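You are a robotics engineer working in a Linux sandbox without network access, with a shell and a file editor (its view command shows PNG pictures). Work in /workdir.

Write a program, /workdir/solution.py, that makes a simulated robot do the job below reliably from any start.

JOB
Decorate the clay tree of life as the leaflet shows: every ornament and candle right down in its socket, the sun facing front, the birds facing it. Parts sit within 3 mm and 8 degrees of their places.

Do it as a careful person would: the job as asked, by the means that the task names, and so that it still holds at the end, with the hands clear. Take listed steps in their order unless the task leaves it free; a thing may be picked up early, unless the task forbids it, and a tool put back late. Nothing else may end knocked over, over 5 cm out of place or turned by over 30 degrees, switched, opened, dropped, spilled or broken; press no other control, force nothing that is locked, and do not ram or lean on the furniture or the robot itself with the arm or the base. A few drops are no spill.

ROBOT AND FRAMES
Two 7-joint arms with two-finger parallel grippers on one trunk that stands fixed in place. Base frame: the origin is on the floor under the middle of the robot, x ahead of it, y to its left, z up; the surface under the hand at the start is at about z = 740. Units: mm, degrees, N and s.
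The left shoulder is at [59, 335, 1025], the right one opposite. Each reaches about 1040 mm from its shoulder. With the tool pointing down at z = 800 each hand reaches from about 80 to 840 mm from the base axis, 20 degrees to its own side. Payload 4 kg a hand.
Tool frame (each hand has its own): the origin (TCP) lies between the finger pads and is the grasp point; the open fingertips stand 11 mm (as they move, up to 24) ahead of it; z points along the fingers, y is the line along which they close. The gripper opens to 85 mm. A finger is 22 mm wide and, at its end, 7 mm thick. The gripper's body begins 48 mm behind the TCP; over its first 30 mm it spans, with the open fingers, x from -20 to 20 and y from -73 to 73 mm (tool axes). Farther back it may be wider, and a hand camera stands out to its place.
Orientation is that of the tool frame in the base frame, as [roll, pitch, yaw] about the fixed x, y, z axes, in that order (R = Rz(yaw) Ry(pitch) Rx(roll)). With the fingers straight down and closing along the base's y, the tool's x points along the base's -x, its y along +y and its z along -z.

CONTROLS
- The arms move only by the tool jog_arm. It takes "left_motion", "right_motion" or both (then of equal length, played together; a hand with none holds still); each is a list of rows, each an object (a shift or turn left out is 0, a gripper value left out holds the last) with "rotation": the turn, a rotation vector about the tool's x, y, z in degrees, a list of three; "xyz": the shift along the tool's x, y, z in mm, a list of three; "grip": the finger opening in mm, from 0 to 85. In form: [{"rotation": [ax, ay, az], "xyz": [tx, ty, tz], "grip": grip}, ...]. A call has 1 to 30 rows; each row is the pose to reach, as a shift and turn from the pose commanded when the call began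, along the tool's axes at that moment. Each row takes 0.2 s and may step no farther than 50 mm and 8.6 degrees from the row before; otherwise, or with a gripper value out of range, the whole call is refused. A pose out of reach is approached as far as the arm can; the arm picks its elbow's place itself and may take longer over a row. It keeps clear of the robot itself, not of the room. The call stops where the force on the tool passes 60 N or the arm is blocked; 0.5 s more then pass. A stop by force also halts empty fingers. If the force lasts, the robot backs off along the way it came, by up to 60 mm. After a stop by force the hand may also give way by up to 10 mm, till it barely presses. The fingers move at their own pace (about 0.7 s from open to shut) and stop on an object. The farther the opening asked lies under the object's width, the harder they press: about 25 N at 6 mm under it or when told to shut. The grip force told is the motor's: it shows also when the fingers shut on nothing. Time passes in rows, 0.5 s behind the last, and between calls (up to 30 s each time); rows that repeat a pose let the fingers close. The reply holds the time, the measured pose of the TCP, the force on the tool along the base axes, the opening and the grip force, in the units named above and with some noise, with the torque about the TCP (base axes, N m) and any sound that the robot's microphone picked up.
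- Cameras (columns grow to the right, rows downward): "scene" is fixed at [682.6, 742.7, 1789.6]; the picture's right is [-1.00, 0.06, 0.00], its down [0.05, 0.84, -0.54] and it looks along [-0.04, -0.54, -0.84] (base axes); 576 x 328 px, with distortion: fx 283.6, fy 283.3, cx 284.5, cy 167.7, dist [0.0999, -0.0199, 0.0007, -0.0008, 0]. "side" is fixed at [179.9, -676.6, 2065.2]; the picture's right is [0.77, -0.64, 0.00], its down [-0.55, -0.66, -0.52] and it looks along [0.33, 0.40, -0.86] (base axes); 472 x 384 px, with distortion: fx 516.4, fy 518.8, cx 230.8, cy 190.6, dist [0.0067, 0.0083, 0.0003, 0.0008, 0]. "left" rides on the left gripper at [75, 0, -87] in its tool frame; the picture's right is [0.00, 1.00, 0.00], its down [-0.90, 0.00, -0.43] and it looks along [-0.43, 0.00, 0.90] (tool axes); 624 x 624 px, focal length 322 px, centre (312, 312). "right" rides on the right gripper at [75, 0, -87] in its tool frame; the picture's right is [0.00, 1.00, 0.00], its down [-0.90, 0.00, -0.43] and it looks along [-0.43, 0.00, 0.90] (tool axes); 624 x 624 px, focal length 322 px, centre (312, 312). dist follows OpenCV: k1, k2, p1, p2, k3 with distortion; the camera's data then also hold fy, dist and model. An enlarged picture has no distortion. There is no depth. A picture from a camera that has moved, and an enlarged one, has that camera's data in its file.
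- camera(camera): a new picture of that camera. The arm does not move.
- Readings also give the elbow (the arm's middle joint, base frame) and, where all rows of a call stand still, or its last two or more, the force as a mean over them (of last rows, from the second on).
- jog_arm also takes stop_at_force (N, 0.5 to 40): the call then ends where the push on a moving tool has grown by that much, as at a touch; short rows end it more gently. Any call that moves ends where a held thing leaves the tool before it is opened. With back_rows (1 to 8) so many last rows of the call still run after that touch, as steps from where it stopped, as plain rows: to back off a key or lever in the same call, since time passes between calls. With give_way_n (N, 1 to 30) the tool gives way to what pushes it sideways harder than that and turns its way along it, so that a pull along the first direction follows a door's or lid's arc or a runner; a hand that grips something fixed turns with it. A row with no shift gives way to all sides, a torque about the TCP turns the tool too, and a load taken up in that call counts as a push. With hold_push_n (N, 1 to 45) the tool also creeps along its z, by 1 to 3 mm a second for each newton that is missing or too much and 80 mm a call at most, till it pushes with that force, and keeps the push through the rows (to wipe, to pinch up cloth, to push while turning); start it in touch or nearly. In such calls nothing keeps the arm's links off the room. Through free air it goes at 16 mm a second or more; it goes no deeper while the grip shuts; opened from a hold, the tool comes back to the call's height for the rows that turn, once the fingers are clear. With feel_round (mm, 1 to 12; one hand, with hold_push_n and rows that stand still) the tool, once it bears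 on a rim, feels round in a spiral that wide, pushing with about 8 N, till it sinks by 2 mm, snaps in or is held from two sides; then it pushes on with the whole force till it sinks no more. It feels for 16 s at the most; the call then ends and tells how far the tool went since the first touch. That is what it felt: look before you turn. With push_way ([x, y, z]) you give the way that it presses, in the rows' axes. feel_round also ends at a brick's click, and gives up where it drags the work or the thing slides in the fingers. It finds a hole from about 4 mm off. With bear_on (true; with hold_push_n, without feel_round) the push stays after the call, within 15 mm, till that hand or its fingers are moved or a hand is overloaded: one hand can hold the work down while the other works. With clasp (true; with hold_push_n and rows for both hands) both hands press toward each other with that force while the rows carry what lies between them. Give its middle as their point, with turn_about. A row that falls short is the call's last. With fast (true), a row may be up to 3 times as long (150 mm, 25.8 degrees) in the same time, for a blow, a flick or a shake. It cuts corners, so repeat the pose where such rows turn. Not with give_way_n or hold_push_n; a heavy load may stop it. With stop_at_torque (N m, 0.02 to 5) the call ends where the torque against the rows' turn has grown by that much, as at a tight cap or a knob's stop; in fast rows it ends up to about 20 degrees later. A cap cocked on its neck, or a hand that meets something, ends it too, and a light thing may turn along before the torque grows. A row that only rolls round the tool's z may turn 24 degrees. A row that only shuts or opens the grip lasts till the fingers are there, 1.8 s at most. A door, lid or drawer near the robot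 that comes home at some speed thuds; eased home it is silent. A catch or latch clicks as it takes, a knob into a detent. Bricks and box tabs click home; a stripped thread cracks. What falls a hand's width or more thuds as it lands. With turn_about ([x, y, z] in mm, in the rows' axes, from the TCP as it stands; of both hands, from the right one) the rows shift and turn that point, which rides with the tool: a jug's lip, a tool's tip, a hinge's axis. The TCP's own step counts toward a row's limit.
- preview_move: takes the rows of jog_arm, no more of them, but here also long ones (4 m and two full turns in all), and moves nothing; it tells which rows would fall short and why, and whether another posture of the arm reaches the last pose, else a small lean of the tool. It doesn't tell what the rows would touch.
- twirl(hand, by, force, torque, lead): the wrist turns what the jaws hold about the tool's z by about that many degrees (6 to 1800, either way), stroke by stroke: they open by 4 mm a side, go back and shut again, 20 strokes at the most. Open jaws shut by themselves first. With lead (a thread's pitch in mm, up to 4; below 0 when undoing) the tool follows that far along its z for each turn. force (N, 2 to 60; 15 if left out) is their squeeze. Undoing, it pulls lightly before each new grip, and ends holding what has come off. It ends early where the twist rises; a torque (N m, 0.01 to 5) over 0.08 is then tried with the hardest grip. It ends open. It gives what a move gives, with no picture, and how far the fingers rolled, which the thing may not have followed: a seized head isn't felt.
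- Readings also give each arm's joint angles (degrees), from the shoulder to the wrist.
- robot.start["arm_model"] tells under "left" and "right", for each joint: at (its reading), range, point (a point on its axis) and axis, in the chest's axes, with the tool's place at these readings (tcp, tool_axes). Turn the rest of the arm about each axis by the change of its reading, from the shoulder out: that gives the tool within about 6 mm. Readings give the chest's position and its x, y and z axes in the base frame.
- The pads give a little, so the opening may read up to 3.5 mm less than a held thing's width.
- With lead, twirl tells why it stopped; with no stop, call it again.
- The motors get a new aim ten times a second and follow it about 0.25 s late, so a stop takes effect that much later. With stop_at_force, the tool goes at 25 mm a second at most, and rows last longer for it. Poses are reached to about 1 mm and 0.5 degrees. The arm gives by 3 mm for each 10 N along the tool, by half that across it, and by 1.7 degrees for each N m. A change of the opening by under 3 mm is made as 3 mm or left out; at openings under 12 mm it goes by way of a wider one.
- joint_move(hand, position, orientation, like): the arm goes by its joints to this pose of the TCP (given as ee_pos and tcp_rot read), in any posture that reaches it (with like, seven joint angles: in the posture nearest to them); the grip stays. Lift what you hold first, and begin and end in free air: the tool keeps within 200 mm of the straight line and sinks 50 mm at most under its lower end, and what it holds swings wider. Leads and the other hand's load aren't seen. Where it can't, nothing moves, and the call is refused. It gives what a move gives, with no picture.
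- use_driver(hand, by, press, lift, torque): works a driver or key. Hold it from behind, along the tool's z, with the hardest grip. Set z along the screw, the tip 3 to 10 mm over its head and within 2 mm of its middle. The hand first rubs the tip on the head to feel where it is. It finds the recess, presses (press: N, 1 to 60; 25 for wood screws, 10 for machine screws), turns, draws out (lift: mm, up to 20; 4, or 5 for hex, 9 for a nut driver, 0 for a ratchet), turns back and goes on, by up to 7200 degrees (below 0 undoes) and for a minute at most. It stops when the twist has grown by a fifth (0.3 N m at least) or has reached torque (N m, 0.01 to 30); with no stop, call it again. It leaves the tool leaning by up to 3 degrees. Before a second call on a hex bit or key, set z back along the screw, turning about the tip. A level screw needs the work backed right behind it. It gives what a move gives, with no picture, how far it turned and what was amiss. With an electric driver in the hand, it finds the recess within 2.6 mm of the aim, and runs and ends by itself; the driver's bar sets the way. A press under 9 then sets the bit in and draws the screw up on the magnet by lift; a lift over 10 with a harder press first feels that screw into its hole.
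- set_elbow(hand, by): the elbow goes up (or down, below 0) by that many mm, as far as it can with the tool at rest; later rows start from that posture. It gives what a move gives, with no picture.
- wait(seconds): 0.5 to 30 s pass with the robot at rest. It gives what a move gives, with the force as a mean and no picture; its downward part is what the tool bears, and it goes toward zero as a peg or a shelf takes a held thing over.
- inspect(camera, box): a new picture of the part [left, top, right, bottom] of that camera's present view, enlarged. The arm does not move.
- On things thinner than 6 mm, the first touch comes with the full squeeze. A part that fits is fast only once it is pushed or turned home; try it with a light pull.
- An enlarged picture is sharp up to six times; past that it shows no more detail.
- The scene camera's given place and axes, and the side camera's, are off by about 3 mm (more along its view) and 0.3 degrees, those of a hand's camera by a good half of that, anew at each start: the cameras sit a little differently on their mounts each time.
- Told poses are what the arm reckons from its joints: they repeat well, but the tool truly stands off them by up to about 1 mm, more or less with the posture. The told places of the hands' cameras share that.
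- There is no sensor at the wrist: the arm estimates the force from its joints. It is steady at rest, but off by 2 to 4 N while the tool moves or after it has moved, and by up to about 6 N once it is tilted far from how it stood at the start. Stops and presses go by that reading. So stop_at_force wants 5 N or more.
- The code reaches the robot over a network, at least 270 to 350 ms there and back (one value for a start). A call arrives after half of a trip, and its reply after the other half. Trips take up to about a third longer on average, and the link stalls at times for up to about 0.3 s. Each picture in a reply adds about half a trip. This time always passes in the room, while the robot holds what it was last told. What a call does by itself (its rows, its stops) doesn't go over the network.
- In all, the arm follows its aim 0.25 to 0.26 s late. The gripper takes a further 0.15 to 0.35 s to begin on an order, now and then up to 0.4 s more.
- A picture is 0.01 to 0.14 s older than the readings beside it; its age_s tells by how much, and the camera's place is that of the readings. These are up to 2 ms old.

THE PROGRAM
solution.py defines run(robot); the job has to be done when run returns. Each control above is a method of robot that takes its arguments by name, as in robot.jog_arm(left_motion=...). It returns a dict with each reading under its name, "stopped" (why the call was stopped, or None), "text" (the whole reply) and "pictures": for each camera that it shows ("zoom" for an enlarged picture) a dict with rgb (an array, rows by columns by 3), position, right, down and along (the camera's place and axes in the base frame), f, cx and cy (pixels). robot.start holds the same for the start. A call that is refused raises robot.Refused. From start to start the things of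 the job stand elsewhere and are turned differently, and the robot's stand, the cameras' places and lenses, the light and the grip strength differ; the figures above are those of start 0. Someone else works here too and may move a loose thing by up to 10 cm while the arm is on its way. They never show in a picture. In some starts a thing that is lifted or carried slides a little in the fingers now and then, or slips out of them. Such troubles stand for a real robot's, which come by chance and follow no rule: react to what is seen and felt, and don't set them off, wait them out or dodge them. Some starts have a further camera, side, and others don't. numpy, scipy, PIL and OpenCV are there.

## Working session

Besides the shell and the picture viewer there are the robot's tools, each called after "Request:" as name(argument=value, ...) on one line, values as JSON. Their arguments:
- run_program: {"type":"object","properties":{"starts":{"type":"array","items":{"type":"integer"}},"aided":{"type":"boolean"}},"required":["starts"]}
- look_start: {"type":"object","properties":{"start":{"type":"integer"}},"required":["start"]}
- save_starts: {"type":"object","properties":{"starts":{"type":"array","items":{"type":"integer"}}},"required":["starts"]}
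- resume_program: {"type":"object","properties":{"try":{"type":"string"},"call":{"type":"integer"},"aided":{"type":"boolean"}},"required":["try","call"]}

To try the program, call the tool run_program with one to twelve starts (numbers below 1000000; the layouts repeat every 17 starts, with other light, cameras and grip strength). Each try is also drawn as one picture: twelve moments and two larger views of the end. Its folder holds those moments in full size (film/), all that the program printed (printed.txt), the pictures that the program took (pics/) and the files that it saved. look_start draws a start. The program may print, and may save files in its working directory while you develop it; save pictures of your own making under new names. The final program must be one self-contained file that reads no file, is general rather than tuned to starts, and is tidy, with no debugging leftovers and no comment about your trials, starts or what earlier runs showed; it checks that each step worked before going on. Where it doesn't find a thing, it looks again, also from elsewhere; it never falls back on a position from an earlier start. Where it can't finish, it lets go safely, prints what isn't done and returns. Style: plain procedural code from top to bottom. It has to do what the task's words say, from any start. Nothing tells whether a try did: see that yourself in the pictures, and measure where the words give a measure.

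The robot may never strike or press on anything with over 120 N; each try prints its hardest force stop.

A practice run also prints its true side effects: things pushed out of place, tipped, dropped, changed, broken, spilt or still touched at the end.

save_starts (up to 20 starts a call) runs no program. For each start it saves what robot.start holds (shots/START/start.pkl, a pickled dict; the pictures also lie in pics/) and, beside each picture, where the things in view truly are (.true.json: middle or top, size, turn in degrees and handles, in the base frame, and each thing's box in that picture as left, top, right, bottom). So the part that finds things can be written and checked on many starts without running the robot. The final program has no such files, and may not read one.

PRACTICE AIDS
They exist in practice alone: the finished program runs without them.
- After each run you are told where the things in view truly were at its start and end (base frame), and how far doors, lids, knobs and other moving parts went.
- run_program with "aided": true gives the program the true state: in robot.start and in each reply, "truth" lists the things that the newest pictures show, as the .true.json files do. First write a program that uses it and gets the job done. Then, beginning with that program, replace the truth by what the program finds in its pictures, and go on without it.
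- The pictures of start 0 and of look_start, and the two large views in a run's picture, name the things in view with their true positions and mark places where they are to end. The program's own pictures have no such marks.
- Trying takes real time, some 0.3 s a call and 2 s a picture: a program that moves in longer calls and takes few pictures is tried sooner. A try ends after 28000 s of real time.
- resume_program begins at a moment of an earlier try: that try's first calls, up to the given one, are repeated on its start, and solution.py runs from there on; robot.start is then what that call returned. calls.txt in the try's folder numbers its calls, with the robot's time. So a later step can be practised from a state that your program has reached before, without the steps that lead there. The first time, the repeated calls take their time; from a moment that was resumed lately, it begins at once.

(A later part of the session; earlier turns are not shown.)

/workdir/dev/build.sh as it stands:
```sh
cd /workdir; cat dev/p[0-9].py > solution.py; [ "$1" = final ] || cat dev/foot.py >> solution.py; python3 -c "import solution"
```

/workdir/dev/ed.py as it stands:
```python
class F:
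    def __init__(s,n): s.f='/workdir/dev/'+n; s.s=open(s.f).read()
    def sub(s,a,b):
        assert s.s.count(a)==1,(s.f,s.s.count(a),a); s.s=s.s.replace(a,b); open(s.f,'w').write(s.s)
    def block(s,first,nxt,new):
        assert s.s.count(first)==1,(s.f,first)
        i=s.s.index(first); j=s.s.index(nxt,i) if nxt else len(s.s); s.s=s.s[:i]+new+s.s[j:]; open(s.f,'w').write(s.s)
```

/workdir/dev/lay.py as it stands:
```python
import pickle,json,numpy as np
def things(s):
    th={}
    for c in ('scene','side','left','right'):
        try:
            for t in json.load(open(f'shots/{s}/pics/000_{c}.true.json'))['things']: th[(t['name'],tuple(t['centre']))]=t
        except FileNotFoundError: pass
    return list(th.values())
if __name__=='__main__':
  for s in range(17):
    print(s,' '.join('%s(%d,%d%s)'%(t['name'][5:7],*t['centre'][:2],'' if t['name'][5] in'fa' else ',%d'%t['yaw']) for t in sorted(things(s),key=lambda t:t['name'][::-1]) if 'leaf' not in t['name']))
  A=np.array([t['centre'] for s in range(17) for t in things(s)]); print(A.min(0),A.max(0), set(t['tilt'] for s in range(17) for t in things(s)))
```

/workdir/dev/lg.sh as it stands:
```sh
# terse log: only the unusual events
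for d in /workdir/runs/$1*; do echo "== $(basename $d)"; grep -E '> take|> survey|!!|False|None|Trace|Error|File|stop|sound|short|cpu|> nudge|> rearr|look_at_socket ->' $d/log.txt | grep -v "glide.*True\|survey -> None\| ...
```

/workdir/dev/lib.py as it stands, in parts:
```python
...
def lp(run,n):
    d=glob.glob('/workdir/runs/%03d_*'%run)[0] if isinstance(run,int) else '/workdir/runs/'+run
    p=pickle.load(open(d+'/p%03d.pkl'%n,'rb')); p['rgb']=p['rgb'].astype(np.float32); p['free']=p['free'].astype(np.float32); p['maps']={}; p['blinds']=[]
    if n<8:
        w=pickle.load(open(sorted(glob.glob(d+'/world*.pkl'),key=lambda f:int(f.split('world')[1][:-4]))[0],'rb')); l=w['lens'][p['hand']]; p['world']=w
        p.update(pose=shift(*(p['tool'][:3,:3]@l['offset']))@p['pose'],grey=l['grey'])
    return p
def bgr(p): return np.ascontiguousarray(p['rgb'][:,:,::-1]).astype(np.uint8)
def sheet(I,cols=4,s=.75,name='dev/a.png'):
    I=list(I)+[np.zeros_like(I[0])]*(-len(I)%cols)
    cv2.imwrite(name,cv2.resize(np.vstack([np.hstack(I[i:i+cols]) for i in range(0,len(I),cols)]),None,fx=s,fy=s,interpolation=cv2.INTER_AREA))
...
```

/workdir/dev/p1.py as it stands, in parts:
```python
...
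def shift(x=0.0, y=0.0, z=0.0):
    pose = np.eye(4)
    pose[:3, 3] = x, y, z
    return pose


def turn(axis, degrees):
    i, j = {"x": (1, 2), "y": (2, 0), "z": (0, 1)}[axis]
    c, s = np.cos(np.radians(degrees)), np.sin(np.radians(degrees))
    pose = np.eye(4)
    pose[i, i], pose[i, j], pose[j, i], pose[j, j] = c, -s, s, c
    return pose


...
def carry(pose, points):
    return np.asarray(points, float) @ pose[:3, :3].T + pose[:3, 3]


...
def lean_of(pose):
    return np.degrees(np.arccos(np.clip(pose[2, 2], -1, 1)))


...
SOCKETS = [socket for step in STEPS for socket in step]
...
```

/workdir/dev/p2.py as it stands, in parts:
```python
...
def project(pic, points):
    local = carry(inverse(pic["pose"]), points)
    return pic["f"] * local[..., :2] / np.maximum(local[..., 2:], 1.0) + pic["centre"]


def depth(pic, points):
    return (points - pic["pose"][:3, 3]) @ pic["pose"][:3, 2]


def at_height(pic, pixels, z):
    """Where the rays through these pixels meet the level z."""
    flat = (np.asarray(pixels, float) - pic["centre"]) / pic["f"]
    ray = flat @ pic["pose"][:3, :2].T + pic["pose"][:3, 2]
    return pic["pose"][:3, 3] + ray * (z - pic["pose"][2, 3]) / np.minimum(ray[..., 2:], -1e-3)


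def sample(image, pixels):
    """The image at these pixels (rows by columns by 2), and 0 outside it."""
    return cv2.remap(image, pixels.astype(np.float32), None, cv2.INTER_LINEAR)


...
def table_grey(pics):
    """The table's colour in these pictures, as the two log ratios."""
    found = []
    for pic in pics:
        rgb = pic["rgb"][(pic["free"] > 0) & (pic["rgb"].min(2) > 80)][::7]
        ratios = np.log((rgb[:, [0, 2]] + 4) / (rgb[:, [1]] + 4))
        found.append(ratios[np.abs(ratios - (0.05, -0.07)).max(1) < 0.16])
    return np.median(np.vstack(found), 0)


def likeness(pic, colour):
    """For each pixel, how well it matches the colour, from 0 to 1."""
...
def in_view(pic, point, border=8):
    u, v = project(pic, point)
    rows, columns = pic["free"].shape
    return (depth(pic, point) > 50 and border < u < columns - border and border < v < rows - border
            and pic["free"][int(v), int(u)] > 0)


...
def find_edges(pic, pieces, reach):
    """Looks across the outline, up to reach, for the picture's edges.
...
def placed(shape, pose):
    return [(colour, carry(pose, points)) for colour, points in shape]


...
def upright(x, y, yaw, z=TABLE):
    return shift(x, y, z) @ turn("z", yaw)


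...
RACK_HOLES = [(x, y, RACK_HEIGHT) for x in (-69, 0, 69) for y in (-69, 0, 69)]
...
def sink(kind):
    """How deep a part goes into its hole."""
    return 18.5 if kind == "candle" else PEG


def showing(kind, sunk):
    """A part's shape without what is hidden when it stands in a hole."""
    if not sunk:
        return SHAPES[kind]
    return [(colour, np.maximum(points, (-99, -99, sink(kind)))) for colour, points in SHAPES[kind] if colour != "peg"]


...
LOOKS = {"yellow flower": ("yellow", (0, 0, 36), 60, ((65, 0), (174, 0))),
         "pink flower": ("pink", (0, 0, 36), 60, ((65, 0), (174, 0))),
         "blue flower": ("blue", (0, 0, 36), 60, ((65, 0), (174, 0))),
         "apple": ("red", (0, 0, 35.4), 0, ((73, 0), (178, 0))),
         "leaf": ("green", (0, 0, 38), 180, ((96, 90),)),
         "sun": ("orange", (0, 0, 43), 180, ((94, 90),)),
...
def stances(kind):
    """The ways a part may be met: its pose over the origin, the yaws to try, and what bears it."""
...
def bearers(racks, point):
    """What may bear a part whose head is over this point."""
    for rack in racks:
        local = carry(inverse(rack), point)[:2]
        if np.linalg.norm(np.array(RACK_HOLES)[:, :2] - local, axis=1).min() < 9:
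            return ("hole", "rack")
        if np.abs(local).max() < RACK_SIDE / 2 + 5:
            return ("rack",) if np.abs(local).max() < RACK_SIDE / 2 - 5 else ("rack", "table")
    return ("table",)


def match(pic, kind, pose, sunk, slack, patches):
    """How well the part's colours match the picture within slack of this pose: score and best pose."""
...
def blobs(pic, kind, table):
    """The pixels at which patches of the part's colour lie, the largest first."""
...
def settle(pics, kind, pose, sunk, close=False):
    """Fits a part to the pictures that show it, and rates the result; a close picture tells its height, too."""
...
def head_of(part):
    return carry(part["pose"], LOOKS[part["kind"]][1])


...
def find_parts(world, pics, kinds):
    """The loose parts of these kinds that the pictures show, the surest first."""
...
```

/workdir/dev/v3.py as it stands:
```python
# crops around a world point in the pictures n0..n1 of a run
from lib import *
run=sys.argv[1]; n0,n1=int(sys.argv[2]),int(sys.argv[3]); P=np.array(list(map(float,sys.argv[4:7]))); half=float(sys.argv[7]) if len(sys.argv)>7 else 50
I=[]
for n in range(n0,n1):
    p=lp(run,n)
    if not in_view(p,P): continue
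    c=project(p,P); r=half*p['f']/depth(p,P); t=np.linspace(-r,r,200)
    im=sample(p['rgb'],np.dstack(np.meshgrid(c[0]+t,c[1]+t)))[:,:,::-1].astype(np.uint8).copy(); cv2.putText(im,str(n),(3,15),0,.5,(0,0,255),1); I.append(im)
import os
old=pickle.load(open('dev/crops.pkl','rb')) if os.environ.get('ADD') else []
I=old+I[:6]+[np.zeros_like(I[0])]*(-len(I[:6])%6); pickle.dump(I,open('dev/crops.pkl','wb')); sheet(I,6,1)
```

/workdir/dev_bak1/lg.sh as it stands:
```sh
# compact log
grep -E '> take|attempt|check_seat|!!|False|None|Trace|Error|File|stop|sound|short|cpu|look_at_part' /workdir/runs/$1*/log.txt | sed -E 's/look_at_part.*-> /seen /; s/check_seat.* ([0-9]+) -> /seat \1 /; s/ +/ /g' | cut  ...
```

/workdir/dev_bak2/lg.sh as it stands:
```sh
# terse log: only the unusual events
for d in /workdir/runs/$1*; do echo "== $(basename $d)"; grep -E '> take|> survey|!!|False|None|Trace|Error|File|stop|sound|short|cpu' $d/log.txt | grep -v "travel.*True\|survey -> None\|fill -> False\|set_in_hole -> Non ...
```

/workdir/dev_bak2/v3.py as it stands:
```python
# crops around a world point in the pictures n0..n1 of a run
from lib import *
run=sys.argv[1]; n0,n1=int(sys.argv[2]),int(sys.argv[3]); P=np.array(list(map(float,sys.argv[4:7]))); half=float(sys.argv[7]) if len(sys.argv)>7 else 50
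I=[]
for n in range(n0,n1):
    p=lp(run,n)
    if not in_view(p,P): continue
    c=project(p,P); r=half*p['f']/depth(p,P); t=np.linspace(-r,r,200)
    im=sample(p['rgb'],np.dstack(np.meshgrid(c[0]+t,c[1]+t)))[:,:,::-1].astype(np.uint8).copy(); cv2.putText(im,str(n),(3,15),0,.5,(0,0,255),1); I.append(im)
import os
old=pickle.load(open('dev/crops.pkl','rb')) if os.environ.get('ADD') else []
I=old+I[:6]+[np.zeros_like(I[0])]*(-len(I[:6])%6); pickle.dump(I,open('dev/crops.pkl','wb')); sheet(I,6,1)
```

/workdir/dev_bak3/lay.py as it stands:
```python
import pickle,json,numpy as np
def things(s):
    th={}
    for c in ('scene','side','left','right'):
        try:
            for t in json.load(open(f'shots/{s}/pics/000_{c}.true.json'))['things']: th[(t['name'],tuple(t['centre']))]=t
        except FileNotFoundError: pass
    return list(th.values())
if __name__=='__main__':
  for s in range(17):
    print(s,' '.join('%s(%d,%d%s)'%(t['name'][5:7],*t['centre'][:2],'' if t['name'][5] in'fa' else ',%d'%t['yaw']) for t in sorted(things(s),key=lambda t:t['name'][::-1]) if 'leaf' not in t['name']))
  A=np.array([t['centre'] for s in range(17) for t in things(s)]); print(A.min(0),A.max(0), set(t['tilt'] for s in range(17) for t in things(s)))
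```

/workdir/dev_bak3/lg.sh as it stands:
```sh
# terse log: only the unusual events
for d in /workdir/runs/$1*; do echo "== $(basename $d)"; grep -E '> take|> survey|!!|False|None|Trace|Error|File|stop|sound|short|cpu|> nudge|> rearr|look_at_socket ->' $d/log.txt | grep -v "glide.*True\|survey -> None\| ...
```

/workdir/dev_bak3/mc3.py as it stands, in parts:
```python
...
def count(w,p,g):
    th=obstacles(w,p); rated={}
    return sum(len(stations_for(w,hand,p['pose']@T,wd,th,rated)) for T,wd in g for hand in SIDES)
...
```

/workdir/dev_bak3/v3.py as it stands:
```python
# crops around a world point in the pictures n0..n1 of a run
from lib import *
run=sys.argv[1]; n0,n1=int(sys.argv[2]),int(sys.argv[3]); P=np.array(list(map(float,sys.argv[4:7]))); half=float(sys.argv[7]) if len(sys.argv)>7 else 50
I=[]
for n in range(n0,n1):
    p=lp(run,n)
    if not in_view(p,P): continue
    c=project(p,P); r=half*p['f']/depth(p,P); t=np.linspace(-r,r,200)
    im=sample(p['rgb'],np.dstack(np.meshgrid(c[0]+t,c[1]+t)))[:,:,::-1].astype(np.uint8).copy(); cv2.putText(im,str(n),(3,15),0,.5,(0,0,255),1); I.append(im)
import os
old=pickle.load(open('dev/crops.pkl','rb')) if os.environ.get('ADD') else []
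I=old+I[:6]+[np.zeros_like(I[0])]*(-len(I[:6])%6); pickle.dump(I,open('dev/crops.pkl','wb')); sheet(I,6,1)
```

```bash
cd /workdir && python3 dev/v3.py 021_start5031 0 8 772 371 790 60 && cat > dev/q4.py <<'E'
from lib import *
pics=[lp('021_start5031',n) for n in range(8)]; w=pics[0]['world']
P=np.array([772,371,793.])
for i,p in enumerate(pics):
    for px in blobs(p,'candle',w['table']):
        if np.linalg.norm(px-project(p,P))<30:
            print('pic',i,px.round(),project(p,P).round())
            patches={}
            for pose,yaws,bearer in stances('candle'):
                x,y,_=at_height(p,px,carry(pose,LOOKS['candle'][1])[2])
                sc,ps=max((match(p,'candle',upright(x,y,yaw,0)@pose,bearer=='hole',14,patches) for yaw in yaws),key=lambda r:r[0])
                s=settle(pics,'candle',ps,bearer=='hole')
                print('  ',bearer,round(lean_of(pose)),round(sc,2),ps[:3,3].round(),bearers(w['racks'],carry(ps,LOOKS['candle'][1])),round(s['score'],2),s['pose'][:3,3].round())
I=[]
for p in pics[:4]:
    if in_view(p,P):
        c=project(p,P); r=60*p['f']/depth(p,P); t=np.linspace(-r,r,200); g=np.dstack(np.meshgrid(c[0]+t,c[1]+t))
        I+=[sample(p['rgb'],g)[:,:,::-1].astype(np.uint8),np.dstack([np.uint8(255*sample(likeness(p,'pale wax'),g))]*3)]
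sheet(I,len(I),1)
E
python3 dev/q4.py
```

```text
pic 0 [ 53. 502.] [ 56. 496.]
   hole 0 0.61 [780. 369. 744.] ('rack',) 0.73 [773. 370. 743.]
   table 0 0.48 [779. 370. 740.] ('rack',) 0.66 [773. 370. 740.]
   table 90 0.53 [799. 364. 747.] ('table',) 0.38 [796. 369. 747.]
   rack 0 0.5 [746. 373. 762.] ('rack',) 0.45 [747. 373. 762.]
   rack 90 0.51 [774. 367. 769.] ('table',) 0.43 [770. 372. 771.]
pic 1 [229. 406.] [231. 401.]
   hole 0 0.52 [777. 371. 744.] ('rack',) 0.74 [773. 370. 743.]
   table 0 0.45 [775. 371. 740.] ('hole', 'rack') 0.66 [773. 370. 740.]
   table 90 0.48 [757. 352. 747.] ('table',) 0.44 [756. 352. 749.]
   rack 0 0.43 [759. 371. 762.] ('hole', 'rack') 0.52 [759. 371. 762.]
   rack 90 0.46 [741. 351. 769.] ('rack', 'table') 0.45 [741. 351. 769.]
pic 2 [617. 392.] [612. 385.]
   hole 0 0.49 [778. 376. 744.] ('rack',) 0.74 [773. 370. 743.]
   table 0 0.42 [792. 390. 740.] ('table',) 0.25 [783. 387. 740.]
   table 90 0.56 [762. 387. 747.] ('table',) 0.39 [760. 383. 758.]
   rack 0 0.39 [778. 375. 762.] ('rack',) 0.49 [774. 370. 762.]
   rack 90 0.53 [743. 371. 769.] ('rack', 'table') 0.48 [741. 375. 766.]
pic 3 [600. 516.] [596. 510.]
   hole 0 0.63 [782. 374. 744.] ('rack',) 0.73 [773. 370. 743.]
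   table 0 0.53 [776. 372. 740.] ('rack',) 0.66 [773. 370. 740.]
   table 90 0.67 [798. 384. 747.] ('table',) 0.36 [798. 381. 748.]
   rack 0 0.51 [750. 360. 762.] ('rack',) 0.46 [749. 359. 762.]
   rack 90 0.61 [773. 372. 769.] ('table',) 0.46 [770. 369. 772.]
```

View /workdir/dev/a.png

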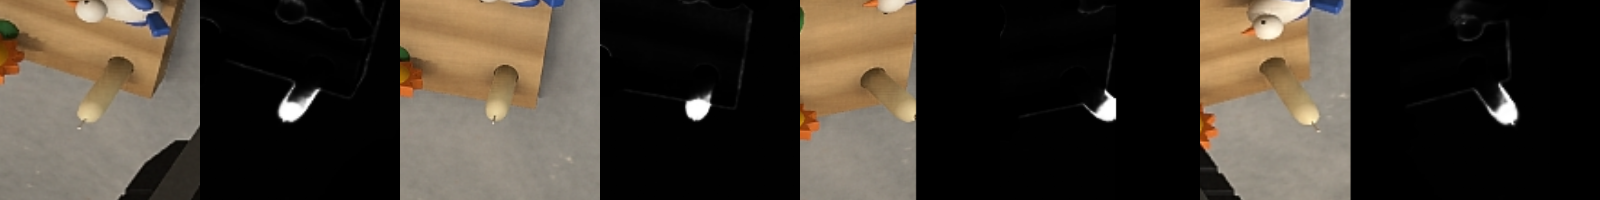

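```bash
cd /workdir && python3 - <<'E'
import sys; sys.path.insert(0,'/workdir/dev')
from ed import F
F('p2.py').sub('- local, axis=1).min() < 9:','- local, axis=1).min() < 16:')
E
cat > dev/q5.py <<'E'
# first-survey parts, old record against present code
from lib import *
import os
for d in sorted(glob.glob('runs/0[12][%s]_start*'%sys.argv[1])):
    r=os.path.basename(d); pics=[lp(r,n) for n in range(8)]; w=pics[0]['world']
    wanted=[k for k,_,_ in SOCKETS]
    parts=find_parts(w,pics,sorted(set(wanted)))
    parts=[p for i,p in enumerate(parts) if sum(o['kind']==p['kind'] for o in parts[:i])<wanted.count(p['kind'])]
    diff=[(p['kind'],head_of(p).round(),p['sunk'],round(p['score'],2)) for p in parts if not any(o['kind']==p['kind'] and o['sunk']==p['sunk'] and np.linalg.norm(head_of(o)-head_of(p))<3 for o in w['parts'])]
    print(r,len(parts),'min %.2f'%min(p['score'] for p in parts),diff)
E
(python3 dev/q5.py 01 > dev/o1.txt &  python3 dev/q5.py 79 > dev/o2.txt; wait); cat dev/o1.txt dev/o2.txt; sh dev/build.sh
```

```text
020_start17 17 min 0.66 []
020_start19 17 min 0.74 []
020_start23 17 min 0.72 []
020_start24 17 min 0.73 []
020_start25 17 min 0.72 []
020_start5 17 min 0.72 []
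021_start1003 17 min 0.68 []
021_start2010 17 min 0.72 []
021_start3017 17 min 0.73 []
021_start4024 17 min 0.71 []
021_start5031 17 min 0.73 [('candle', array([773., 370., 793.]), True, np.float64(0.73))]
021_start6038 17 min 0.69 []
017_start10 17 min 0.72 []
017_start11 17 min 0.64 []
017_start12 17 min 0.74 []
017_start14 17 min 0.69 []
017_start15 17 min 0.71 []
017_start16 17 min 0.74 []
019_start17 17 min 0.72 []
019_start18 17 min 0.69 []
019_start19 17 min 0.74 []
019_start20 17 min 0.72 []
019_start21 17 min 0.75 []
019_start22 17 min 0.69 []
```

Request:
run_program(starts=[7001,8009,9004,10006,11014,12015], aided=true)

```text
start 7001: the program ran to its end; ended at 858 s after 452 calls; force stops 0; side effects: none; picture: runs/022_start7001/film.png
truly, at the start (base frame, mm): clay tree middle [583.0, 46.0, 832.0], turned -103.0 degrees; clay apple middle [601.0, 530.0, 764.0], turned -78.0 degrees; clay apple middle [779.0, -130.0, 764.0], turned -107.0 degrees; clay flower middle [392.0, 200.0, 762.0], turned 170.0 degrees; clay flower middle [727.0, -317.0, 762.0], turned 134.0 degrees; clay leaf middle [416.0, 321.0, 776.0], turned -100.0 degrees; clay leaf middle [488.0, -226.0, 776.0], turned -92.0 degrees; clay flower middle [727.0, 297.0, 762.0], turned 169.0 degrees; clay flower middle [717.0, -241.0, 762.0], turned 101.0 degrees; clay flower middle [699.0, 399.0, 762.0], turned 137.0 degrees; clay flower middle [404.0, -155.0, 762.0], turned 30.0 degrees; clay leaf middle [497.0, 376.0, 776.0], turned -100.0 degrees; clay leaf middle [628.0, -231.0, 776.0], turned -92.0 degrees; clay sun middle [565.0, 363.0, 778.0], turned -100.0 degrees; clay bird middle [509.0, 444.0, 773.0], turned -100.0 degrees; clay bird middle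 [556.0, -295.0, 773.0], turned -92.0 degrees
truly, at the end (base frame, mm): clay tree middle [583.0, 46.0, 832.0], turned -103.0 degrees; clay apple middle [527.0, 92.0, 818.0], turned -100.0 degrees; clay apple middle [512.0, 29.0, 818.0], turned -110.0 degrees; clay flower middle [540.0, 152.0, 811.0], turned 137.0 degrees; clay flower middle [499.0, -31.0, 811.0], turned 139.0 degrees; clay leaf middle [554.0, 211.0, 814.0], turned -103.0 degrees; clay leaf middle [486.0, -90.0, 814.0], turned -102.0 degrees; clay flower middle [581.0, 82.0, 871.0], turned 138.0 degrees; clay flower middle [566.0, 15.0, 871.0], turned 79.0 degrees; clay flower middle [595.0, 146.0, 861.0], turned 137.0 degrees; clay flower middle [551.0, -49.0, 861.0], turned 16.0 degrees; clay leaf middle [610.0, 211.0, 854.0], turned -103.0 degrees; clay leaf middle [537.0, -113.0, 854.0], turned -103.0 degrees; clay sun middle [627.0, 36.0, 941.0], turned -105.0 degrees; clay bird middle [642.0, 104.0, 921.0], turned -103.0 degrees; clay bird middle [612.0, -31.0, 921.0], turned 77.0 degrees
Every ornament and candle is in its socket.

start 8009: the program ran to its end; ended at 899 s after 461 calls; force stops 0; side effects: none; picture: runs/022_start8009/film.png
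truly, at the start (base frame, mm): clay tree middle [599.0, -108.0, 832.0], turned -99.0 degrees; clay apple middle [768.0, 242.0, 764.0], turned -76.0 degrees; clay apple middle [425.0, -566.0, 764.0], turned 143.0 degrees; clay flower middle [477.0, 360.0, 762.0], turned 38.0 degrees; clay flower middle [706.0, -395.0, 762.0], turned 61.0 degrees; clay leaf middle [514.0, 137.0, 776.0], turned -93.0 degrees; clay leaf middle [495.0, -332.0, 776.0], turned -90.0 degrees; clay flower middle [745.0, 131.0, 762.0], turned -92.0 degrees; clay flower middle [419.0, -285.0, 762.0], turned 66.0 degrees; clay flower middle [416.0, -8.0, 762.0], turned -136.0 degrees; clay flower middle [445.0, -137.0, 762.0], turned 28.0 degrees; clay leaf middle [587.0, 201.0, 776.0], turned -93.0 degrees; clay leaf middle [635.0, -332.0, 776.0], turned -90.0 degrees; clay sun middle [657.0, 198.0, 778.0], turned -93.0 degrees; clay bird middle [591.0, 270.0, 773.0], turned -93.0 degrees; clay bird middle [565.0, -399.0, 773.0], turned -90.0 degrees
truly, at the end (base frame, mm): clay tree middle [599.0, -108.0, 832.0], turned -99.0 degrees; clay apple middle [540.0, -66.0, 818.0], turned -74.0 degrees; clay apple middle [530.0, -129.0, 818.0], turned 164.0 degrees; clay flower middle [550.0, -5.0, 811.0], turned 21.0 degrees; clay flower middle [520.0, -190.0, 811.0], turned 80.0 degrees; clay leaf middle [560.0, 54.0, 814.0], turned -99.0 degrees; clay leaf middle [510.0, -250.0, 814.0], turned -99.0 degrees; clay flower middle [594.0, -73.0, 871.0], turned -99.0 degrees; clay flower middle [584.0, -140.0, 871.0], turned 20.0 degrees; clay flower middle [605.0, -8.0, 861.0], turned -160.0 degrees; clay flower middle [573.0, -205.0, 861.0], turned 20.0 degrees; clay leaf middle [616.0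, 58.0, 854.0], turned -100.0 degrees; clay leaf middle [563.0, -270.0, 854.0], turned -100.0 degrees; clay sun middle [643.0, -115.0, 941.0], turned -101.0 degrees; clay bird middle [655.0, -47.0, 921.0], turned -98.0 degrees; clay bird middle [632.0, -183.0, 921.0], turned 81.0 degrees
Every ornament and candle is in its socket.

start 9004: the program ran to its end; ended at 1131 s after 613 calls; force stops 0; side effects: none; picture: runs/022_start9004/film.png
truly, at the start (base frame, mm): clay tree middle [553.0, 7.0, 832.0], turned -95.0 degrees; clay apple middle [411.0, 101.0, 764.0], turned -157.0 degrees; clay apple middle [351.0, -165.0, 764.0], turned -9.0 degrees; clay flower middle [720.0, 314.0, 762.0], turned 104.0 degrees; clay flower middle [702.0, -128.0, 762.0], turned -70.0 degrees; clay leaf middle [374.0, 284.0, 776.0], turned -109.0 degrees; clay leaf middle [454.0, -221.0, 776.0], turned -92.0 degrees; clay flower middle [380.0, 9.0, 762.0], turned -130.0 degrees; clay flower middle [684.0, -327.0, 762.0], turned 152.0 degrees; clay flower middle [639.0, 278.0, 762.0], turned 4.0 degrees; clay flower middle [390.0, -106.0, 762.0], turned -84.0 degrees; clay leaf middle [462.0, 325.0, 776.0], turned -109.0 degrees; clay leaf middle [593.0, -225.0, 776.0], turned -92.0 degrees; clay sun middle [528.0, 302.0, 778.0], turned -109.0 degrees; clay bird middle [485.0, 390.0, 773.0], turned -109.0 degrees; clay bird middle [521.0, -290.0, 773.0], turned -92.0 degrees
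truly, at the end (base frame, mm): clay tree middle [553.0, 7.0, 832.0], turned -95.0 degrees; clay apple middle [491.0, 44.0, 818.0], turned -153.0 degrees; clay apple middle [485.0, -20.0, 818.0], turned -4.0 degrees; clay flower middle [496.0, 106.0, 811.0], turned 86.0 degrees; clay flower middle [480.0, -82.0, 811.0], turned 146.0 degrees; clay leaf middle [501.0, 166.0, 814.0], turned -95.0 degrees; clay leaf middle [475.0, -141.0, 814.0], turned -96.0 degrees; clay flower middle [546.0, 42.0, 871.0], turned -155.0 degrees; clay flower middle [540.0, -26.0, 871.0], turned 145.0 degrees; clay flower middle [552.0, 107.0, 861.0], turned 25.0 degrees; clay flower middle [534.0, -92.0, 861.0], turned -95.0 degrees; clay leaf middle [557.0, 173.0, 854.0], turned -95.0 degrees; clay leaf middle [528.0, -158.0, 854.0], turned -96.0 degrees; clay sun middle [597.0, 3.0, 941.0], turned -97.0 degrees; clay bird middle [603.0, 71.0, 921.0], turned -95.0 degrees; clay bird middle [592.0, -66.0, 921.0], turned 86.0 degrees
Every ornament and candle is in its socket.

start 10006: the program ran to its end; ended at 828 s after 440 calls; force stops 0; side effects: none; picture: runs/022_start10006/film.png
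truly, at the start (base frame, mm): clay tree middle [622.0, -86.0, 832.0], turned -89.0 degrees; clay apple middle [444.0, 299.0, 764.0], turned -43.0 degrees; clay apple middle [455.0, -193.0, 764.0], turned 157.0 degrees; clay flower middle [475.0, 183.0, 762.0], turned -40.0 degrees; clay flower middle [493.0, -71.0, 762.0], turned -94.0 degrees; clay leaf middle [573.0, 166.0, 776.0], turned -78.0 degrees; clay leaf middle [545.0, -332.0, 776.0], turned -90.0 degrees; clay flower middle [472.0, 16.0, 762.0], turned -158.0 degrees; clay flower middle [453.0, -419.0, 762.0], turned 98.0 degrees; clay flower middle [796.0, 362.0, 762.0], turned 139.0 degrees; clay flower middle [748.0, -502.0, 762.0], turned 112.0 degrees; clay leaf middle [628.0, 247.0, 776.0], turned -78.0 degrees; clay leaf middle [685.0, -332.0, 776.0], turned -90.0 degrees; clay sun middle [697.0, 261.0, 778.0], turned -78.0 degrees; clay bird middle [614.0, 315.0, 773.0], turned -78.0 degrees; clay bird middle [615.0, -399.0, 773.0], turned -90.0 degrees
truly, at the end (base frame, mm): clay tree middle [622.0, -86.0, 832.0], turned -89.0 degrees; clay apple middle [557.0, -55.0, 818.0], turned -52.0 degrees; clay apple middle [557.0, -119.0, 818.0], turned 146.0 degrees; clay flower middle [556.0, 7.0, 811.0], turned -29.0 degrees; clay flower middle [558.0, -181.0, 811.0], turned -89.0 degrees; clay leaf middle [555.0, 67.0, 814.0], turned -90.0 degrees; clay leaf middle [558.0, -241.0, 814.0], turned -89.0 degrees; clay flower middle [612.0, -52.0, 871.0], turned -150.0 degrees; clay flower middle [612.0, -120.0, 871.0], turned 92.0 degrees; clay flower middle [611.0, 14.0, 861.0], turned 89.0 degrees; clay flower middle [613.0, -186.0, 861.0], turned 151.0 degrees; clay leaf middle [610.0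, 80.0, 854.0], turned -90.0 degrees; clay leaf middle [614.0, -252.0, 854.0], turned -90.0 degrees; clay sun middle [667.0, -86.0, 941.0], turned -90.0 degrees; clay bird middle [666.0, -17.0, 921.0], turned -90.0 degrees; clay bird middle [668.0, -154.0, 921.0], turned 91.0 degrees
Every ornament and candle is in its socket.

start 11014: the program ran to its end; ended at 860 s after 451 calls; force stops 0; side effects: none; picture: runs/022_start11014/film.png
truly, at the start (base frame, mm): clay tree middle [546.0, 75.0, 832.0], turned 17.0 degrees; clay apple middle [715.0, 287.0, 764.0], turned -7.0 degrees; clay apple middle [693.0, -179.0, 764.0], turned 27.0 degrees; clay flower middle [409.0, 550.0, 762.0], turned -120.0 degrees; clay flower middle [406.0, -353.0, 762.0], turned 122.0 degrees; clay leaf middle [445.0, 332.0, 776.0], turned -90.0 degrees; clay leaf middle [457.0, -188.0, 776.0], turned -95.0 degrees; clay flower middle [360.0, 473.0, 762.0], turned -142.0 degrees; clay flower middle [372.0, -115.0, 762.0], turned 148.0 degrees; clay flower middle [641.0, 266.0, 762.0], turned 106.0 degrees; clay flower middle [685.0, -257.0, 762.0], turned 128.0 degrees; clay leaf middle [515.0, 400.0, 776.0], turned -90.0 degrees; clay leaf middle [597.0, -201.0, 776.0], turned -95.0 degrees; clay sun middle [585.0, 400.0, 778.0], turned -90.0 degrees; clay bird middle [515.0, 469.0, 773.0], turned -90.0 degrees; clay bird middle [521.0, -262.0, 773.0], turned -95.0 degrees
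truly, at the end (base frame, mm): clay tree middle [546.0, 75.0, 832.0], turned 17.0 degrees; clay apple middle [595.0, 22.0, 818.0], turned 30.0 degrees; clay apple middle [534.0, 3.0, 818.0], turned 23.0 degrees; clay flower middle [655.0, 40.0, 811.0], turned -164.0 degrees; clay flower middle [475.0, -14.0, 811.0], turned 77.0 degrees; clay leaf middle [390.0, 18.0, 854.0], turned -163.0 degrees; clay leaf middle [417.0, -31.0, 814.0], turned -162.0 degrees; clay flower middle [582.0, 75.0, 871.0], turned -163.0 degrees; clay flower middle [517.0, 56.0, 871.0], turned 137.0 degrees; clay flower middle [645.0, 94.0, 861.0], turned 137.0 degrees; clay flower middle [453.0, 37.0, 861.0], turned 138.0 degrees; clay leaf middle [708.0, 113.0, 854.0], turned -163.0 degrees; clay leaf middle [713.0, 57.0, 814.0], turned 16.0 degrees; clay sun middle [533.0, 118.0, 941.0], turned -163.0 degrees; clay bird middle [599.0, 138.0, 921.0], turned -163.0 degrees; clay bird middle [467.0, 98.0, 921.0], turned 17.0 degrees
Every ornament and candle is in its socket.

start 12015: the program ran to its end; ended at 924 s after 477 calls; force stops 0; side effects: none; picture: runs/022_start12015/film.png
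truly, at the start (base frame, mm): clay tree middle [617.0, 128.0, 832.0], turned -78.0 degrees; clay apple middle [831.0, 388.0, 764.0], turned -76.0 degrees; clay apple middle [418.0, -165.0, 764.0], turned -170.0 degrees; clay flower middle [393.0, 216.0, 762.0], turned -92.0 degrees; clay flower middle [578.0, -119.0, 768.0], turned -92.0 degrees; clay leaf middle [483.0, 363.0, 776.0], turned -91.0 degrees; clay leaf middle [508.0, -117.0, 776.0], turned -92.0 degrees; clay flower middle [523.0, 575.0, 762.0], turned 146.0 degrees; clay flower middle [596.0, -339.0, 762.0], turned 113.0 degrees; clay flower middle [410.0, 452.0, 762.0], turned -119.0 degrees; clay flower middle [717.0, -170.0, 762.0], turned -171.0 degrees; clay leaf middle [554.0, 430.0, 776.0], turned -91.0 degrees; clay leaf middle [648.0, -122.0, 776.0], turned -92.0 degrees; clay sun middle [624.0, 429.0, 778.0], turned -91.0 degrees; clay bird middle [555.0, 499.0, 773.0], turned -91.0 degrees; clay bird middle [576.0, -186.0, 773.0], turned -92.0 degrees
truly, at the end (base frame, mm): clay tree middle [617.0, 128.0, 832.0], turned -78.0 degrees; clay apple middle [546.0, 146.0, 818.0], turned -55.0 degrees; clay apple middle [560.0, 84.0, 818.0], turned -171.0 degrees; clay flower middle [534.0, 207.0, 811.0], turned -77.0 degrees; clay flower middle [572.0, 23.0, 811.0], turned -80.0 degrees; clay leaf middle [522.0, 266.0, 814.0], turned -78.0 degrees; clay leaf middle [584.0, -36.0, 814.0], turned -79.0 degrees; clay flower middle [600.0, 159.0, 871.0], turned 162.0 degrees; clay flower middle [614.0, 93.0, 871.0], turned 103.0 degrees; clay flower middle [587.0, 224.0, 861.0], turned -80.0 degrees; clay flower middle [627.0, 28.0, 861.0], turned 162.0 degrees; clay leaf middle [573.0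, 289.0, 854.0], turned -78.0 degrees; clay leaf middle [641.0, -36.0, 854.0], turned -79.0 degrees; clay sun middle [661.0, 137.0, 941.0], turned -78.0 degrees; clay bird middle [647.0, 205.0, 921.0], turned -78.0 degrees; clay bird middle [675.0, 70.0, 921.0], turned 102.0 degrees
Every ornament and candle is in its socket.
```

```bash
cd /workdir; sh dev/lg.sh 022
```

```text
== 022_start10006
 > take way(right candle w14 c0.1 to socket16) pic104
 #405 t777 jog 8 [667.1 -222.5 934.8]  w 13.7 gf 29.9 stop 8 
[survey]
cpu 71
== 022_start11014
[survey]
cpu 67
== 022_start12015
 > take way(right bird w20 c27.2 to rackT(504.1 -253.8 746.0 y60.0 l0.0)) pic98
[survey]
cpu 85
== 022_start7001
[survey]
cpu 73
== 022_start8009
[survey]
cpu 69
== 022_start9004
 > take way(right bird w20 c6.9 to socket14) pic98
 look_at_part  candle T(544.4 320.8 767.2 y-103.1 l92.1) sunk0 sc0.52 -> False from candle T(544.4 320.8 767.2 y-103.1 l92.1)
[survey]
 look_at_part  candle T(432.4 360.1 768.9 y50.2 l89.8) sunk0 sc0.60 -> False from candle T(432.4 360.1 768.9 y50.2 l89.8) sun
[survey]
 look_at_part  candle T(504.0 282.8 769.3 y117.3 l90.3) sunk0 sc0.74 -> False from candle T(504.0 282.8 769.3 y117.3 l90.3) s
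[survey]
 > take way(left candle w14 c1.0 to socket16) pic141
 #574 t1077 jog 14 [579.7 -135.6 948.2]  w 13.9 gf 25.6 stop 14 
[survey]
cpu 116
```

```bash
cd /workdir && cat > dev/q6.py <<'E'
# the sun in its rack, seen from both faces
from lib import *
import os
best={1:[], -1:[]}
for r,P,yaw in (('022_start11014',(585,400,789),-90),('022_start9004',(528,302,789),-109),('022_start10006',(697,261,789),-78),('022_start8009',(657,198,789),-93),('021_start6038',(736,300,789),-91)):
    P=np.array(P,float); n0=turn('z',yaw)[:3,1]
    for n in range(0,100):
        if not os.path.exists('runs/%s/p%03d.pkl'%(r,n)): break
        p=lp(r,n)
        if not any(q['kind']=='sun' for q in p['world']['parts']) or not in_view(p,P): continue
        v=p['pose'][:3,3]-P; d=np.linalg.norm(v); c=v@n0/d
        c0=project(p,P); rr=30*p['f']/depth(p,P); t=np.linspace(-rr,rr,200)
        best[int(np.sign(c))].append((abs(c)*rr,sample(p['rgb'],np.dstack(np.meshgrid(c0[0]+t,c0[1]+t)))[::-1,::-1,::-1].astype(np.uint8)))
I=[]
for s in (1,-1): I+=[im for _,im in sorted(best[s],key=lambda b:-b[0])[:4]]
sheet(I,8,.9,'dev/b.png')
E
python3 dev/q6.py; grep -n "candle T\|racks" runs/022_start9004/log.txt | cut -c1-130 | head -20; python3 dev/v3.py 022_start9004 0 8 551 367 790 70
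```

```text
15:  tree T(553.1 6.5 739.4 y-94.8 l0.0) racks (T(460.4 325.8 740.0 y70.7 l0.0), T(523.6 -291.3 740.0 y88.1 l0.0)) leaflet T(763.0
30:    candle T(591.1 -293.5 743.3 y0.0 l0.3) sunk1 sc0.75
32:    candle T(544.4 320.8 767.2 y-103.1 l92.1) sunk0 sc0.52
536: look_at_part (pic80) candle T(592.7 -292.5 741.4 y-0.0 l0.6) sunk1 sc0.76 -> True from candle T(591.1 -293.5 743.3 y0.0 l0.3)
539:  look_at_part (pic80, pic81) candle T(592.4 -292.7 742.1 y-0.0 l1.0) sunk1 sc0.75 -> True from candle T(592.7 -292.5 741.4 y-
559: check_seat (pic85) T(553.8 5.8 739.5 y-94.9 l0.1) 15 -> (candle T(609.8 136.6 869.3 y-99.1 l2.2) sunk1 sc0.91, True)
701: look_at_part (pic104) candle T(544.4 320.8 767.2 y-103.1 l92.1) sunk0 sc0.52 -> False from candle T(544.4 320.8 767.2 y-103.1
716:  tree T(553.1 6.5 739.2 y-94.9 l0.0) racks (T(463.7 324.6 739.9 y70.7 l0.0), T(523.5 -291.2 740.0 y88.0 l0.0)) leaflet T(772.
717:    candle T(432.4 360.1 768.9 y50.2 l89.8) sunk0 sc0.60
722: look_at_part (pic113) candle T(432.4 360.1 768.9 y50.2 l89.8) sunk0 sc0.60 -> False from candle T(432.4 360.1 768.9 y50.2 l89
737:  tree T(553.2 6.5 739.1 y-94.9 l0.0) racks (T(463.6 324.6 740.0 y70.7 l0.0), T(523.6 -291.3 740.0 y88.1 l0.0)) leaflet T(770.
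738:    candle T(504.0 282.8 769.3 y117.3 l90.3) sunk0 sc0.74
743: look_at_part (pic122) candle T(504.0 282.8 769.3 y117.3 l90.3) sunk0 sc0.74 -> False from candle T(504.0 282.8 769.3 y117.3 l
772:  tree T(553.1 6.5 739.4 y-94.9 l0.0) racks (T(463.5 324.3 740.0 y70.5 l0.0), T(523.6 -291.5 740.0 y88.1 l0.0)) leaflet T(770.
773:    candle T(551.4 365.4 743.4 y0.0 l0.5) sunk1 sc0.61
778: look_at_part (pic141) candle T(549.2 365.2 743.1 y-0.0 l0.8) sunk1 sc0.73 -> True from candle T(551.4 365.4 743.4 y0.0 l0.5) 
781:  look_at_part (pic141, pic142) candle T(549.2 365.6 743.0 y-0.0 l0.8) sunk1 sc0.76 -> True from candle T(549.2 365.2 743.1 y-
838: check_seat (pic148) T(551.9 6.8 740.2 y-94.9 l0.1) 16 -> (candle T(585.0 -132.6 870.0 y-88.2 l1.0) sunk1 sc0.82, True)
853:  tree T(553.2 6.6 739.2 y-94.9 l0.0) racks (T(463.7 324.5 739.9 y70.8 l0.0), T(523.8 -291.3 739.9 y88.0 l0.0)) leaflet T(770.
```

View /workdir/dev/b.png

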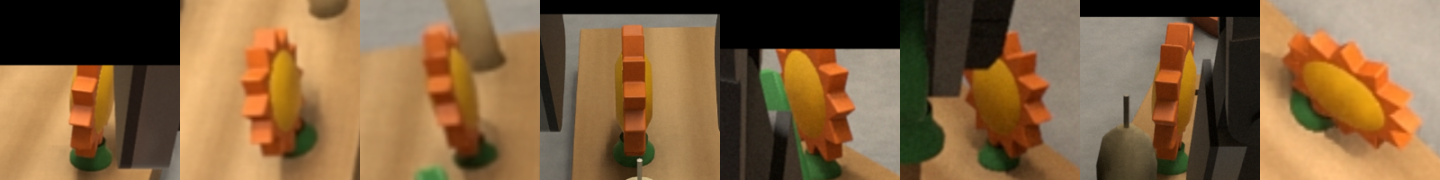

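View /workdir/dev/a.png

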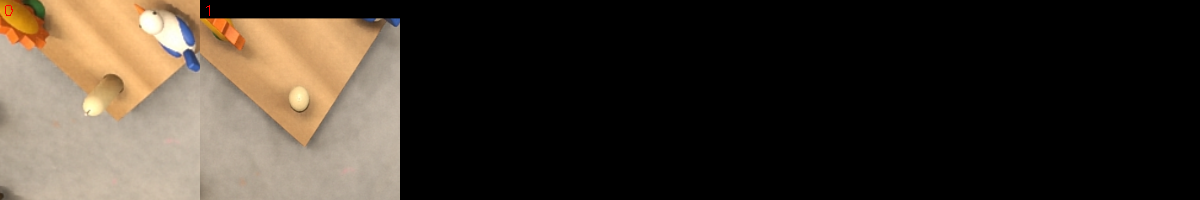

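```bash
cd /workdir && cat > dev/q4.py <<'E'
from lib import *
r='022_start9004'; I=[]
for n0 in (0,105,114):
    pics=[lp(r,n) for n in range(n0,n0+8)]; w=lp(r,n0+8)['world']
    P=np.array([549.5,365.5,793.])
    for rack in w['racks'][:1]:
        print(n0,[ round(settle(pics,'candle',shift(*carry(rack,h))@shift(z=-18.5),True)['score'],2) for h in RACK_HOLES])
    for i,p in enumerate(pics):
        bl=blobs(p,'candle',w['table']); print(' pic',i,len(bl),[px.round() for px in bl if np.linalg.norm(px-project(p,P))<30],end=';')
    print()
    if n0==114:
      for p in pics[:2]:
        I+=[bgr(p),np.dstack([np.uint8(255*likeness(p,'pale wax'))]*3),np.dstack([np.uint8(255*likeness(p,'wax'))]*3)]
sheet(I,6,.42)
E
python3 dev/q4.py
```

```text
0 [np.float64(0.27), np.float64(0.1), np.float64(0.09), np.float64(0.05), np.float64(-0.0), np.float64(0.12), np.float64(0.62), np.float64(-0.01), np.float64(0.04)]
 pic 0 2 [array([118., 331.])]; pic 1 1 [array([308.,  94.])]; pic 2 9 []; pic 3 3 [array([618., 333.])]; pic 4 5 []; pic 5 7 []; pic 6 7 []; pic 7 1 [];
105 [np.float64(0.3), np.float64(0.03), np.float64(0.16), np.float64(0.17), np.float64(0.2), np.float64(0.17), np.float64(0.62), np.float64(0.12), np.float64(-0.08)]
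 pic 0 11 [array([119., 331.])]; pic 1 1 [array([309.,  94.])]; pic 2 9 []; pic 3 5 [array([621., 333.])]; pic 4 2 []; pic 5 4 []; pic 6 11 []; pic 7 1 [];
114 [np.float64(0.26), np.float64(0.1), np.float64(0.21), np.float64(0.18), np.float64(0.15), np.float64(0.19), np.float64(0.58), np.float64(0.09), np.float64(0.09)]
 pic 0 4 [array([117., 334.])]; pic 1 4 [array([310.,  94.])]; pic 2 4 []; pic 3 5 [array([620., 335.])]; pic 4 6 []; pic 5 6 []; pic 6 7 []; pic 7 1 [];
```

View /workdir/dev/a.png

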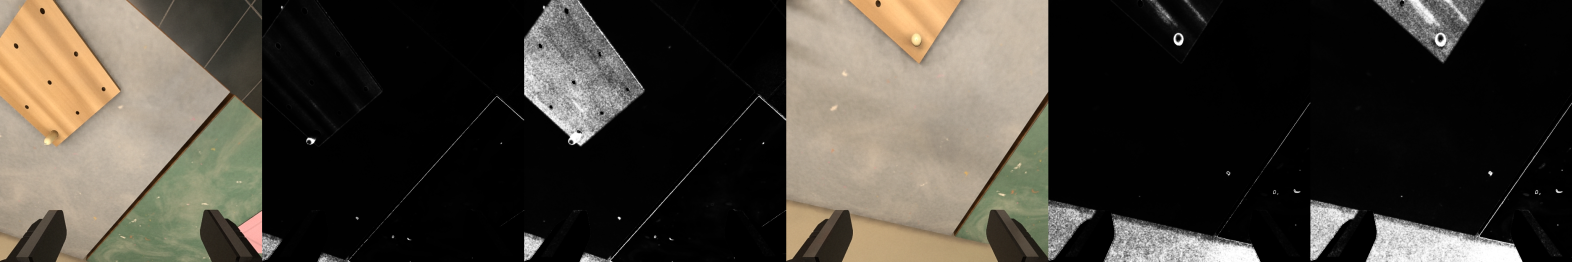

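```bash
cd /workdir && cat > dev/q7.py <<'E'
from lib import *
import os
def measure(pics,part):
    kind=part['kind']; h=head_of(part)
    ps=sorted((p for p in pics if in_view(p,h)),key=lambda p:depth(p,h))[:4]
    e=np.vstack([find_edges(p,placed(showing(kind,part['sunk']),part['pose']),1.5) for p in ps])
    ok=np.abs(e[:,6])<0.45+e[:,8]
    return len(ps),np.mean(ok&(e[:,7]>.2)),np.mean(ok&(e[:,7]>.45))
rows=[]
for d in sorted(glob.glob('runs/0[12][%s]_start*'%sys.argv[1])):
    r=os.path.basename(d)
    for f in sorted(glob.glob(d+'/world*.pkl')):
        n=int(f.split('world')[1][:-4]); w=pickle.load(open(f,'rb'))
        if n>8 and not(r in('022_start9004','019_start19') and any(p['kind']=='candle' for p in w['parts'])): continue
        pics=[lp(r,k) for k in range(n-8,n)]
        for p in find_parts(w,pics,['candle']):
            rows.append((r[4:],n,p['sunk'],round(lean_of(p['pose'])),head_of(p).round(),round(p['score'],2),*np.round(measure(pics,p),2)))
S=np.array([x[5:] for x in rows if x[2]]); print('sunk',len(S),'min',S.min(0),'p10',np.percentile(S,10,axis=0))
for x in rows:
    if not x[2] or x[5]<.66: print(*x)
E
(python3 dev/q7.py 02 > dev/o1.txt &  python3 dev/q7.py 19 > dev/o2.txt; wait); cat dev/o1.txt dev/o2.txt
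```

```text
sunk 24 min [0.63 1.   0.89 0.66] p10 [0.7  1.3  0.92 0.72]
start25 8 False 90 [ 992. -549.  746.] 0.62 2.0 0.81 0.46
start10006 8 False 89 [ 557. -375.  766.] 0.56 3.0 0.73 0.25
start11014 8 False 0 [ 992. -364.  790.] 0.53 1.0 0.61 0.35
start7001 8 True 0 [576. 430. 793.] 0.63 2.0 0.89 0.72
start8009 8 False 89 [ 965. -690.  747.] 0.6 1.0 0.72 0.56
start9004 113 False 90 [451. 407. 769.] 0.6 1.0 0.62 0.28
start9004 113 False 90 [404. 423. 769.] 0.56 1.0 0.49 0.46
start9004 122 False 90 [485. 236. 769.] 0.74 1.0 0.88 0.72
start9004 122 False 91 [991. 368. 747.] 0.52 2.0 0.68 0.2
start9004 141 False 94 [400. 268. 767.] 0.55 2.0 0.63 0.34
start9004 8 False 92 [564. 367. 765.] 0.52 3.0 0.63 0.48
sunk 23 min [0.7  1.   0.83 0.66] p10 [0.72 2.   0.89 0.72]
start19 126 False 88 [703. -11. 750.] 0.63 4.0 0.6 0.56
start19 134 False 87 [708. -20. 749.] 0.55 4.0 0.51 0.46
start19 142 False 85 [714. -30. 748.] 0.51 4.0 0.5 0.45
start19 150 False 85 [714. -30. 748.] 0.54 4.0 0.54 0.46
start19 150 False 93 [744. -49. 746.] 0.52 4.0 0.52 0.45
start19 158 False 86 [714. -30. 748.] 0.52 4.0 0.52 0.45
start19 158 False 93 [744. -49. 746.] 0.51 4.0 0.5 0.44
start19 166 False 85 [714. -30. 748.] 0.52 4.0 0.53 0.46
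start19 174 False 85 [714. -30. 748.] 0.52 4.0 0.52 0.48
start19 174 False 94 [744. -49. 747.] 0.51 4.0 0.5 0.44
start19 94 False 88 [697.  -1. 749.] 0.72 4.0 0.69 0.66
start3017 8 False 89 [ 991. -550.  745.] 0.6 2.0 0.76 0.42
start4024 8 False 87 [ 670. -276.  763.] 0.58 4.0 0.59 0.31
```

```bash
cd /workdir && python3 - <<'E'
import sys; sys.path.insert(0,'/workdir/dev')
from ed import F
F('p2.py').sub('''    found = []
    sockets = [''','''    # Wax looks much like the racks' wood, so a candle is first looked for in their holes and rated higher there.
    standing = [settle(pics, "candle", shift(*carry(rack, hole)) @ shift(z=-sink("candle")), True)
                for rack in racks for hole in RACK_HOLES if "candle" in kinds]
    found = [dict(part, score=part["score"] + 0.2) for part in standing if part["score"] > 0.52]
    sockets = [''')
E
cat > dev/q8.py <<'E'
from lib import *
import os
for d in sorted(glob.glob('runs/0[12][%s]_start*'%sys.argv[1])):
    r=os.path.basename(d); out=[]
    for f in sorted(glob.glob(d+'/world*.pkl'),key=lambda f:int(f.split('world')[1][:-4]))[:3]:
        n=int(f.split('world')[1][:-4]); w=pickle.load(open(f,'rb'))
        pics=[lp(r,k) for k in range(n-8,n)]
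        sc=sorted((settle(pics,'candle',shift(*carry(rack,h))@shift(z=-18.5),True)['score'] for rack in w['racks'] for h in RACK_HOLES),reverse=True)
        k=2-len({15,16}&w['filled'])
        out.append('%s|%.2f'%('%.2f'%sc[k-1] if k else '-',sc[k]))
    print(r[9:],*out,end='; ')
E
(python3 dev/q8.py 027 > dev/o1.txt &  python3 dev/q8.py 19 > dev/o2.txt; wait); cat dev/o1.txt dev/o2.txt
```

```text
10 0.71|0.25 -|0.27; 11 0.61|0.29 0.65|0.34 -|0.26; 12 0.74|0.30 -|0.30; 14 0.69|0.21 0.70|0.28 0.70|0.24; 15 0.72|0.21 0.74|0.31 0.70|0.27; 16 0.81|0.32 -|0.35; 17 0.68|0.30 -|0.40; 19 0.73|0.26 -|0.27; 23 0.72|0.24 0.73|0.25 -|0.27; 24 0.75|0.34 0.75|0.33 0.75|0.30; 25 0.72|0.30 -|0.31; 5 0.76|0.23 0.73|0.25 -|0.26; 10006 0.70|0.26 -|0.26; 11014 0.72|0.29 -|0.31; 12015 0.75|0.25 -|0.29; 7001 0.63|0.26 -|0.25; 8009 0.73|0.30 -|0.35; 9004 0.62|0.27 0.62|0.30 0.58|0.26; 17 0.73|0.31 -|0.39; 18 0.72|0.26 -|0.35; 19 0.73|0.27 0.30|0.26 0.28|0.27; 20 0.75|0.24 0.75|0.30 0.72|0.34; 21 0.75|0.25 -|0.27; 22 0.71|0.23 0.72|0.26 -|0.29; 1003 0.70|0.32 -|0.35; 2010 0.73|0.27 0.74|0.26 0.75|0.28; 3017 0.77|0.36 -|0.33; 4024 0.73|0.28 -|0.29; 5031 0.73|0.31 0.74|0.35 0.75|0.31; 6038 0.75|0.33 0.73|0.30 0.73|0.38; 
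```

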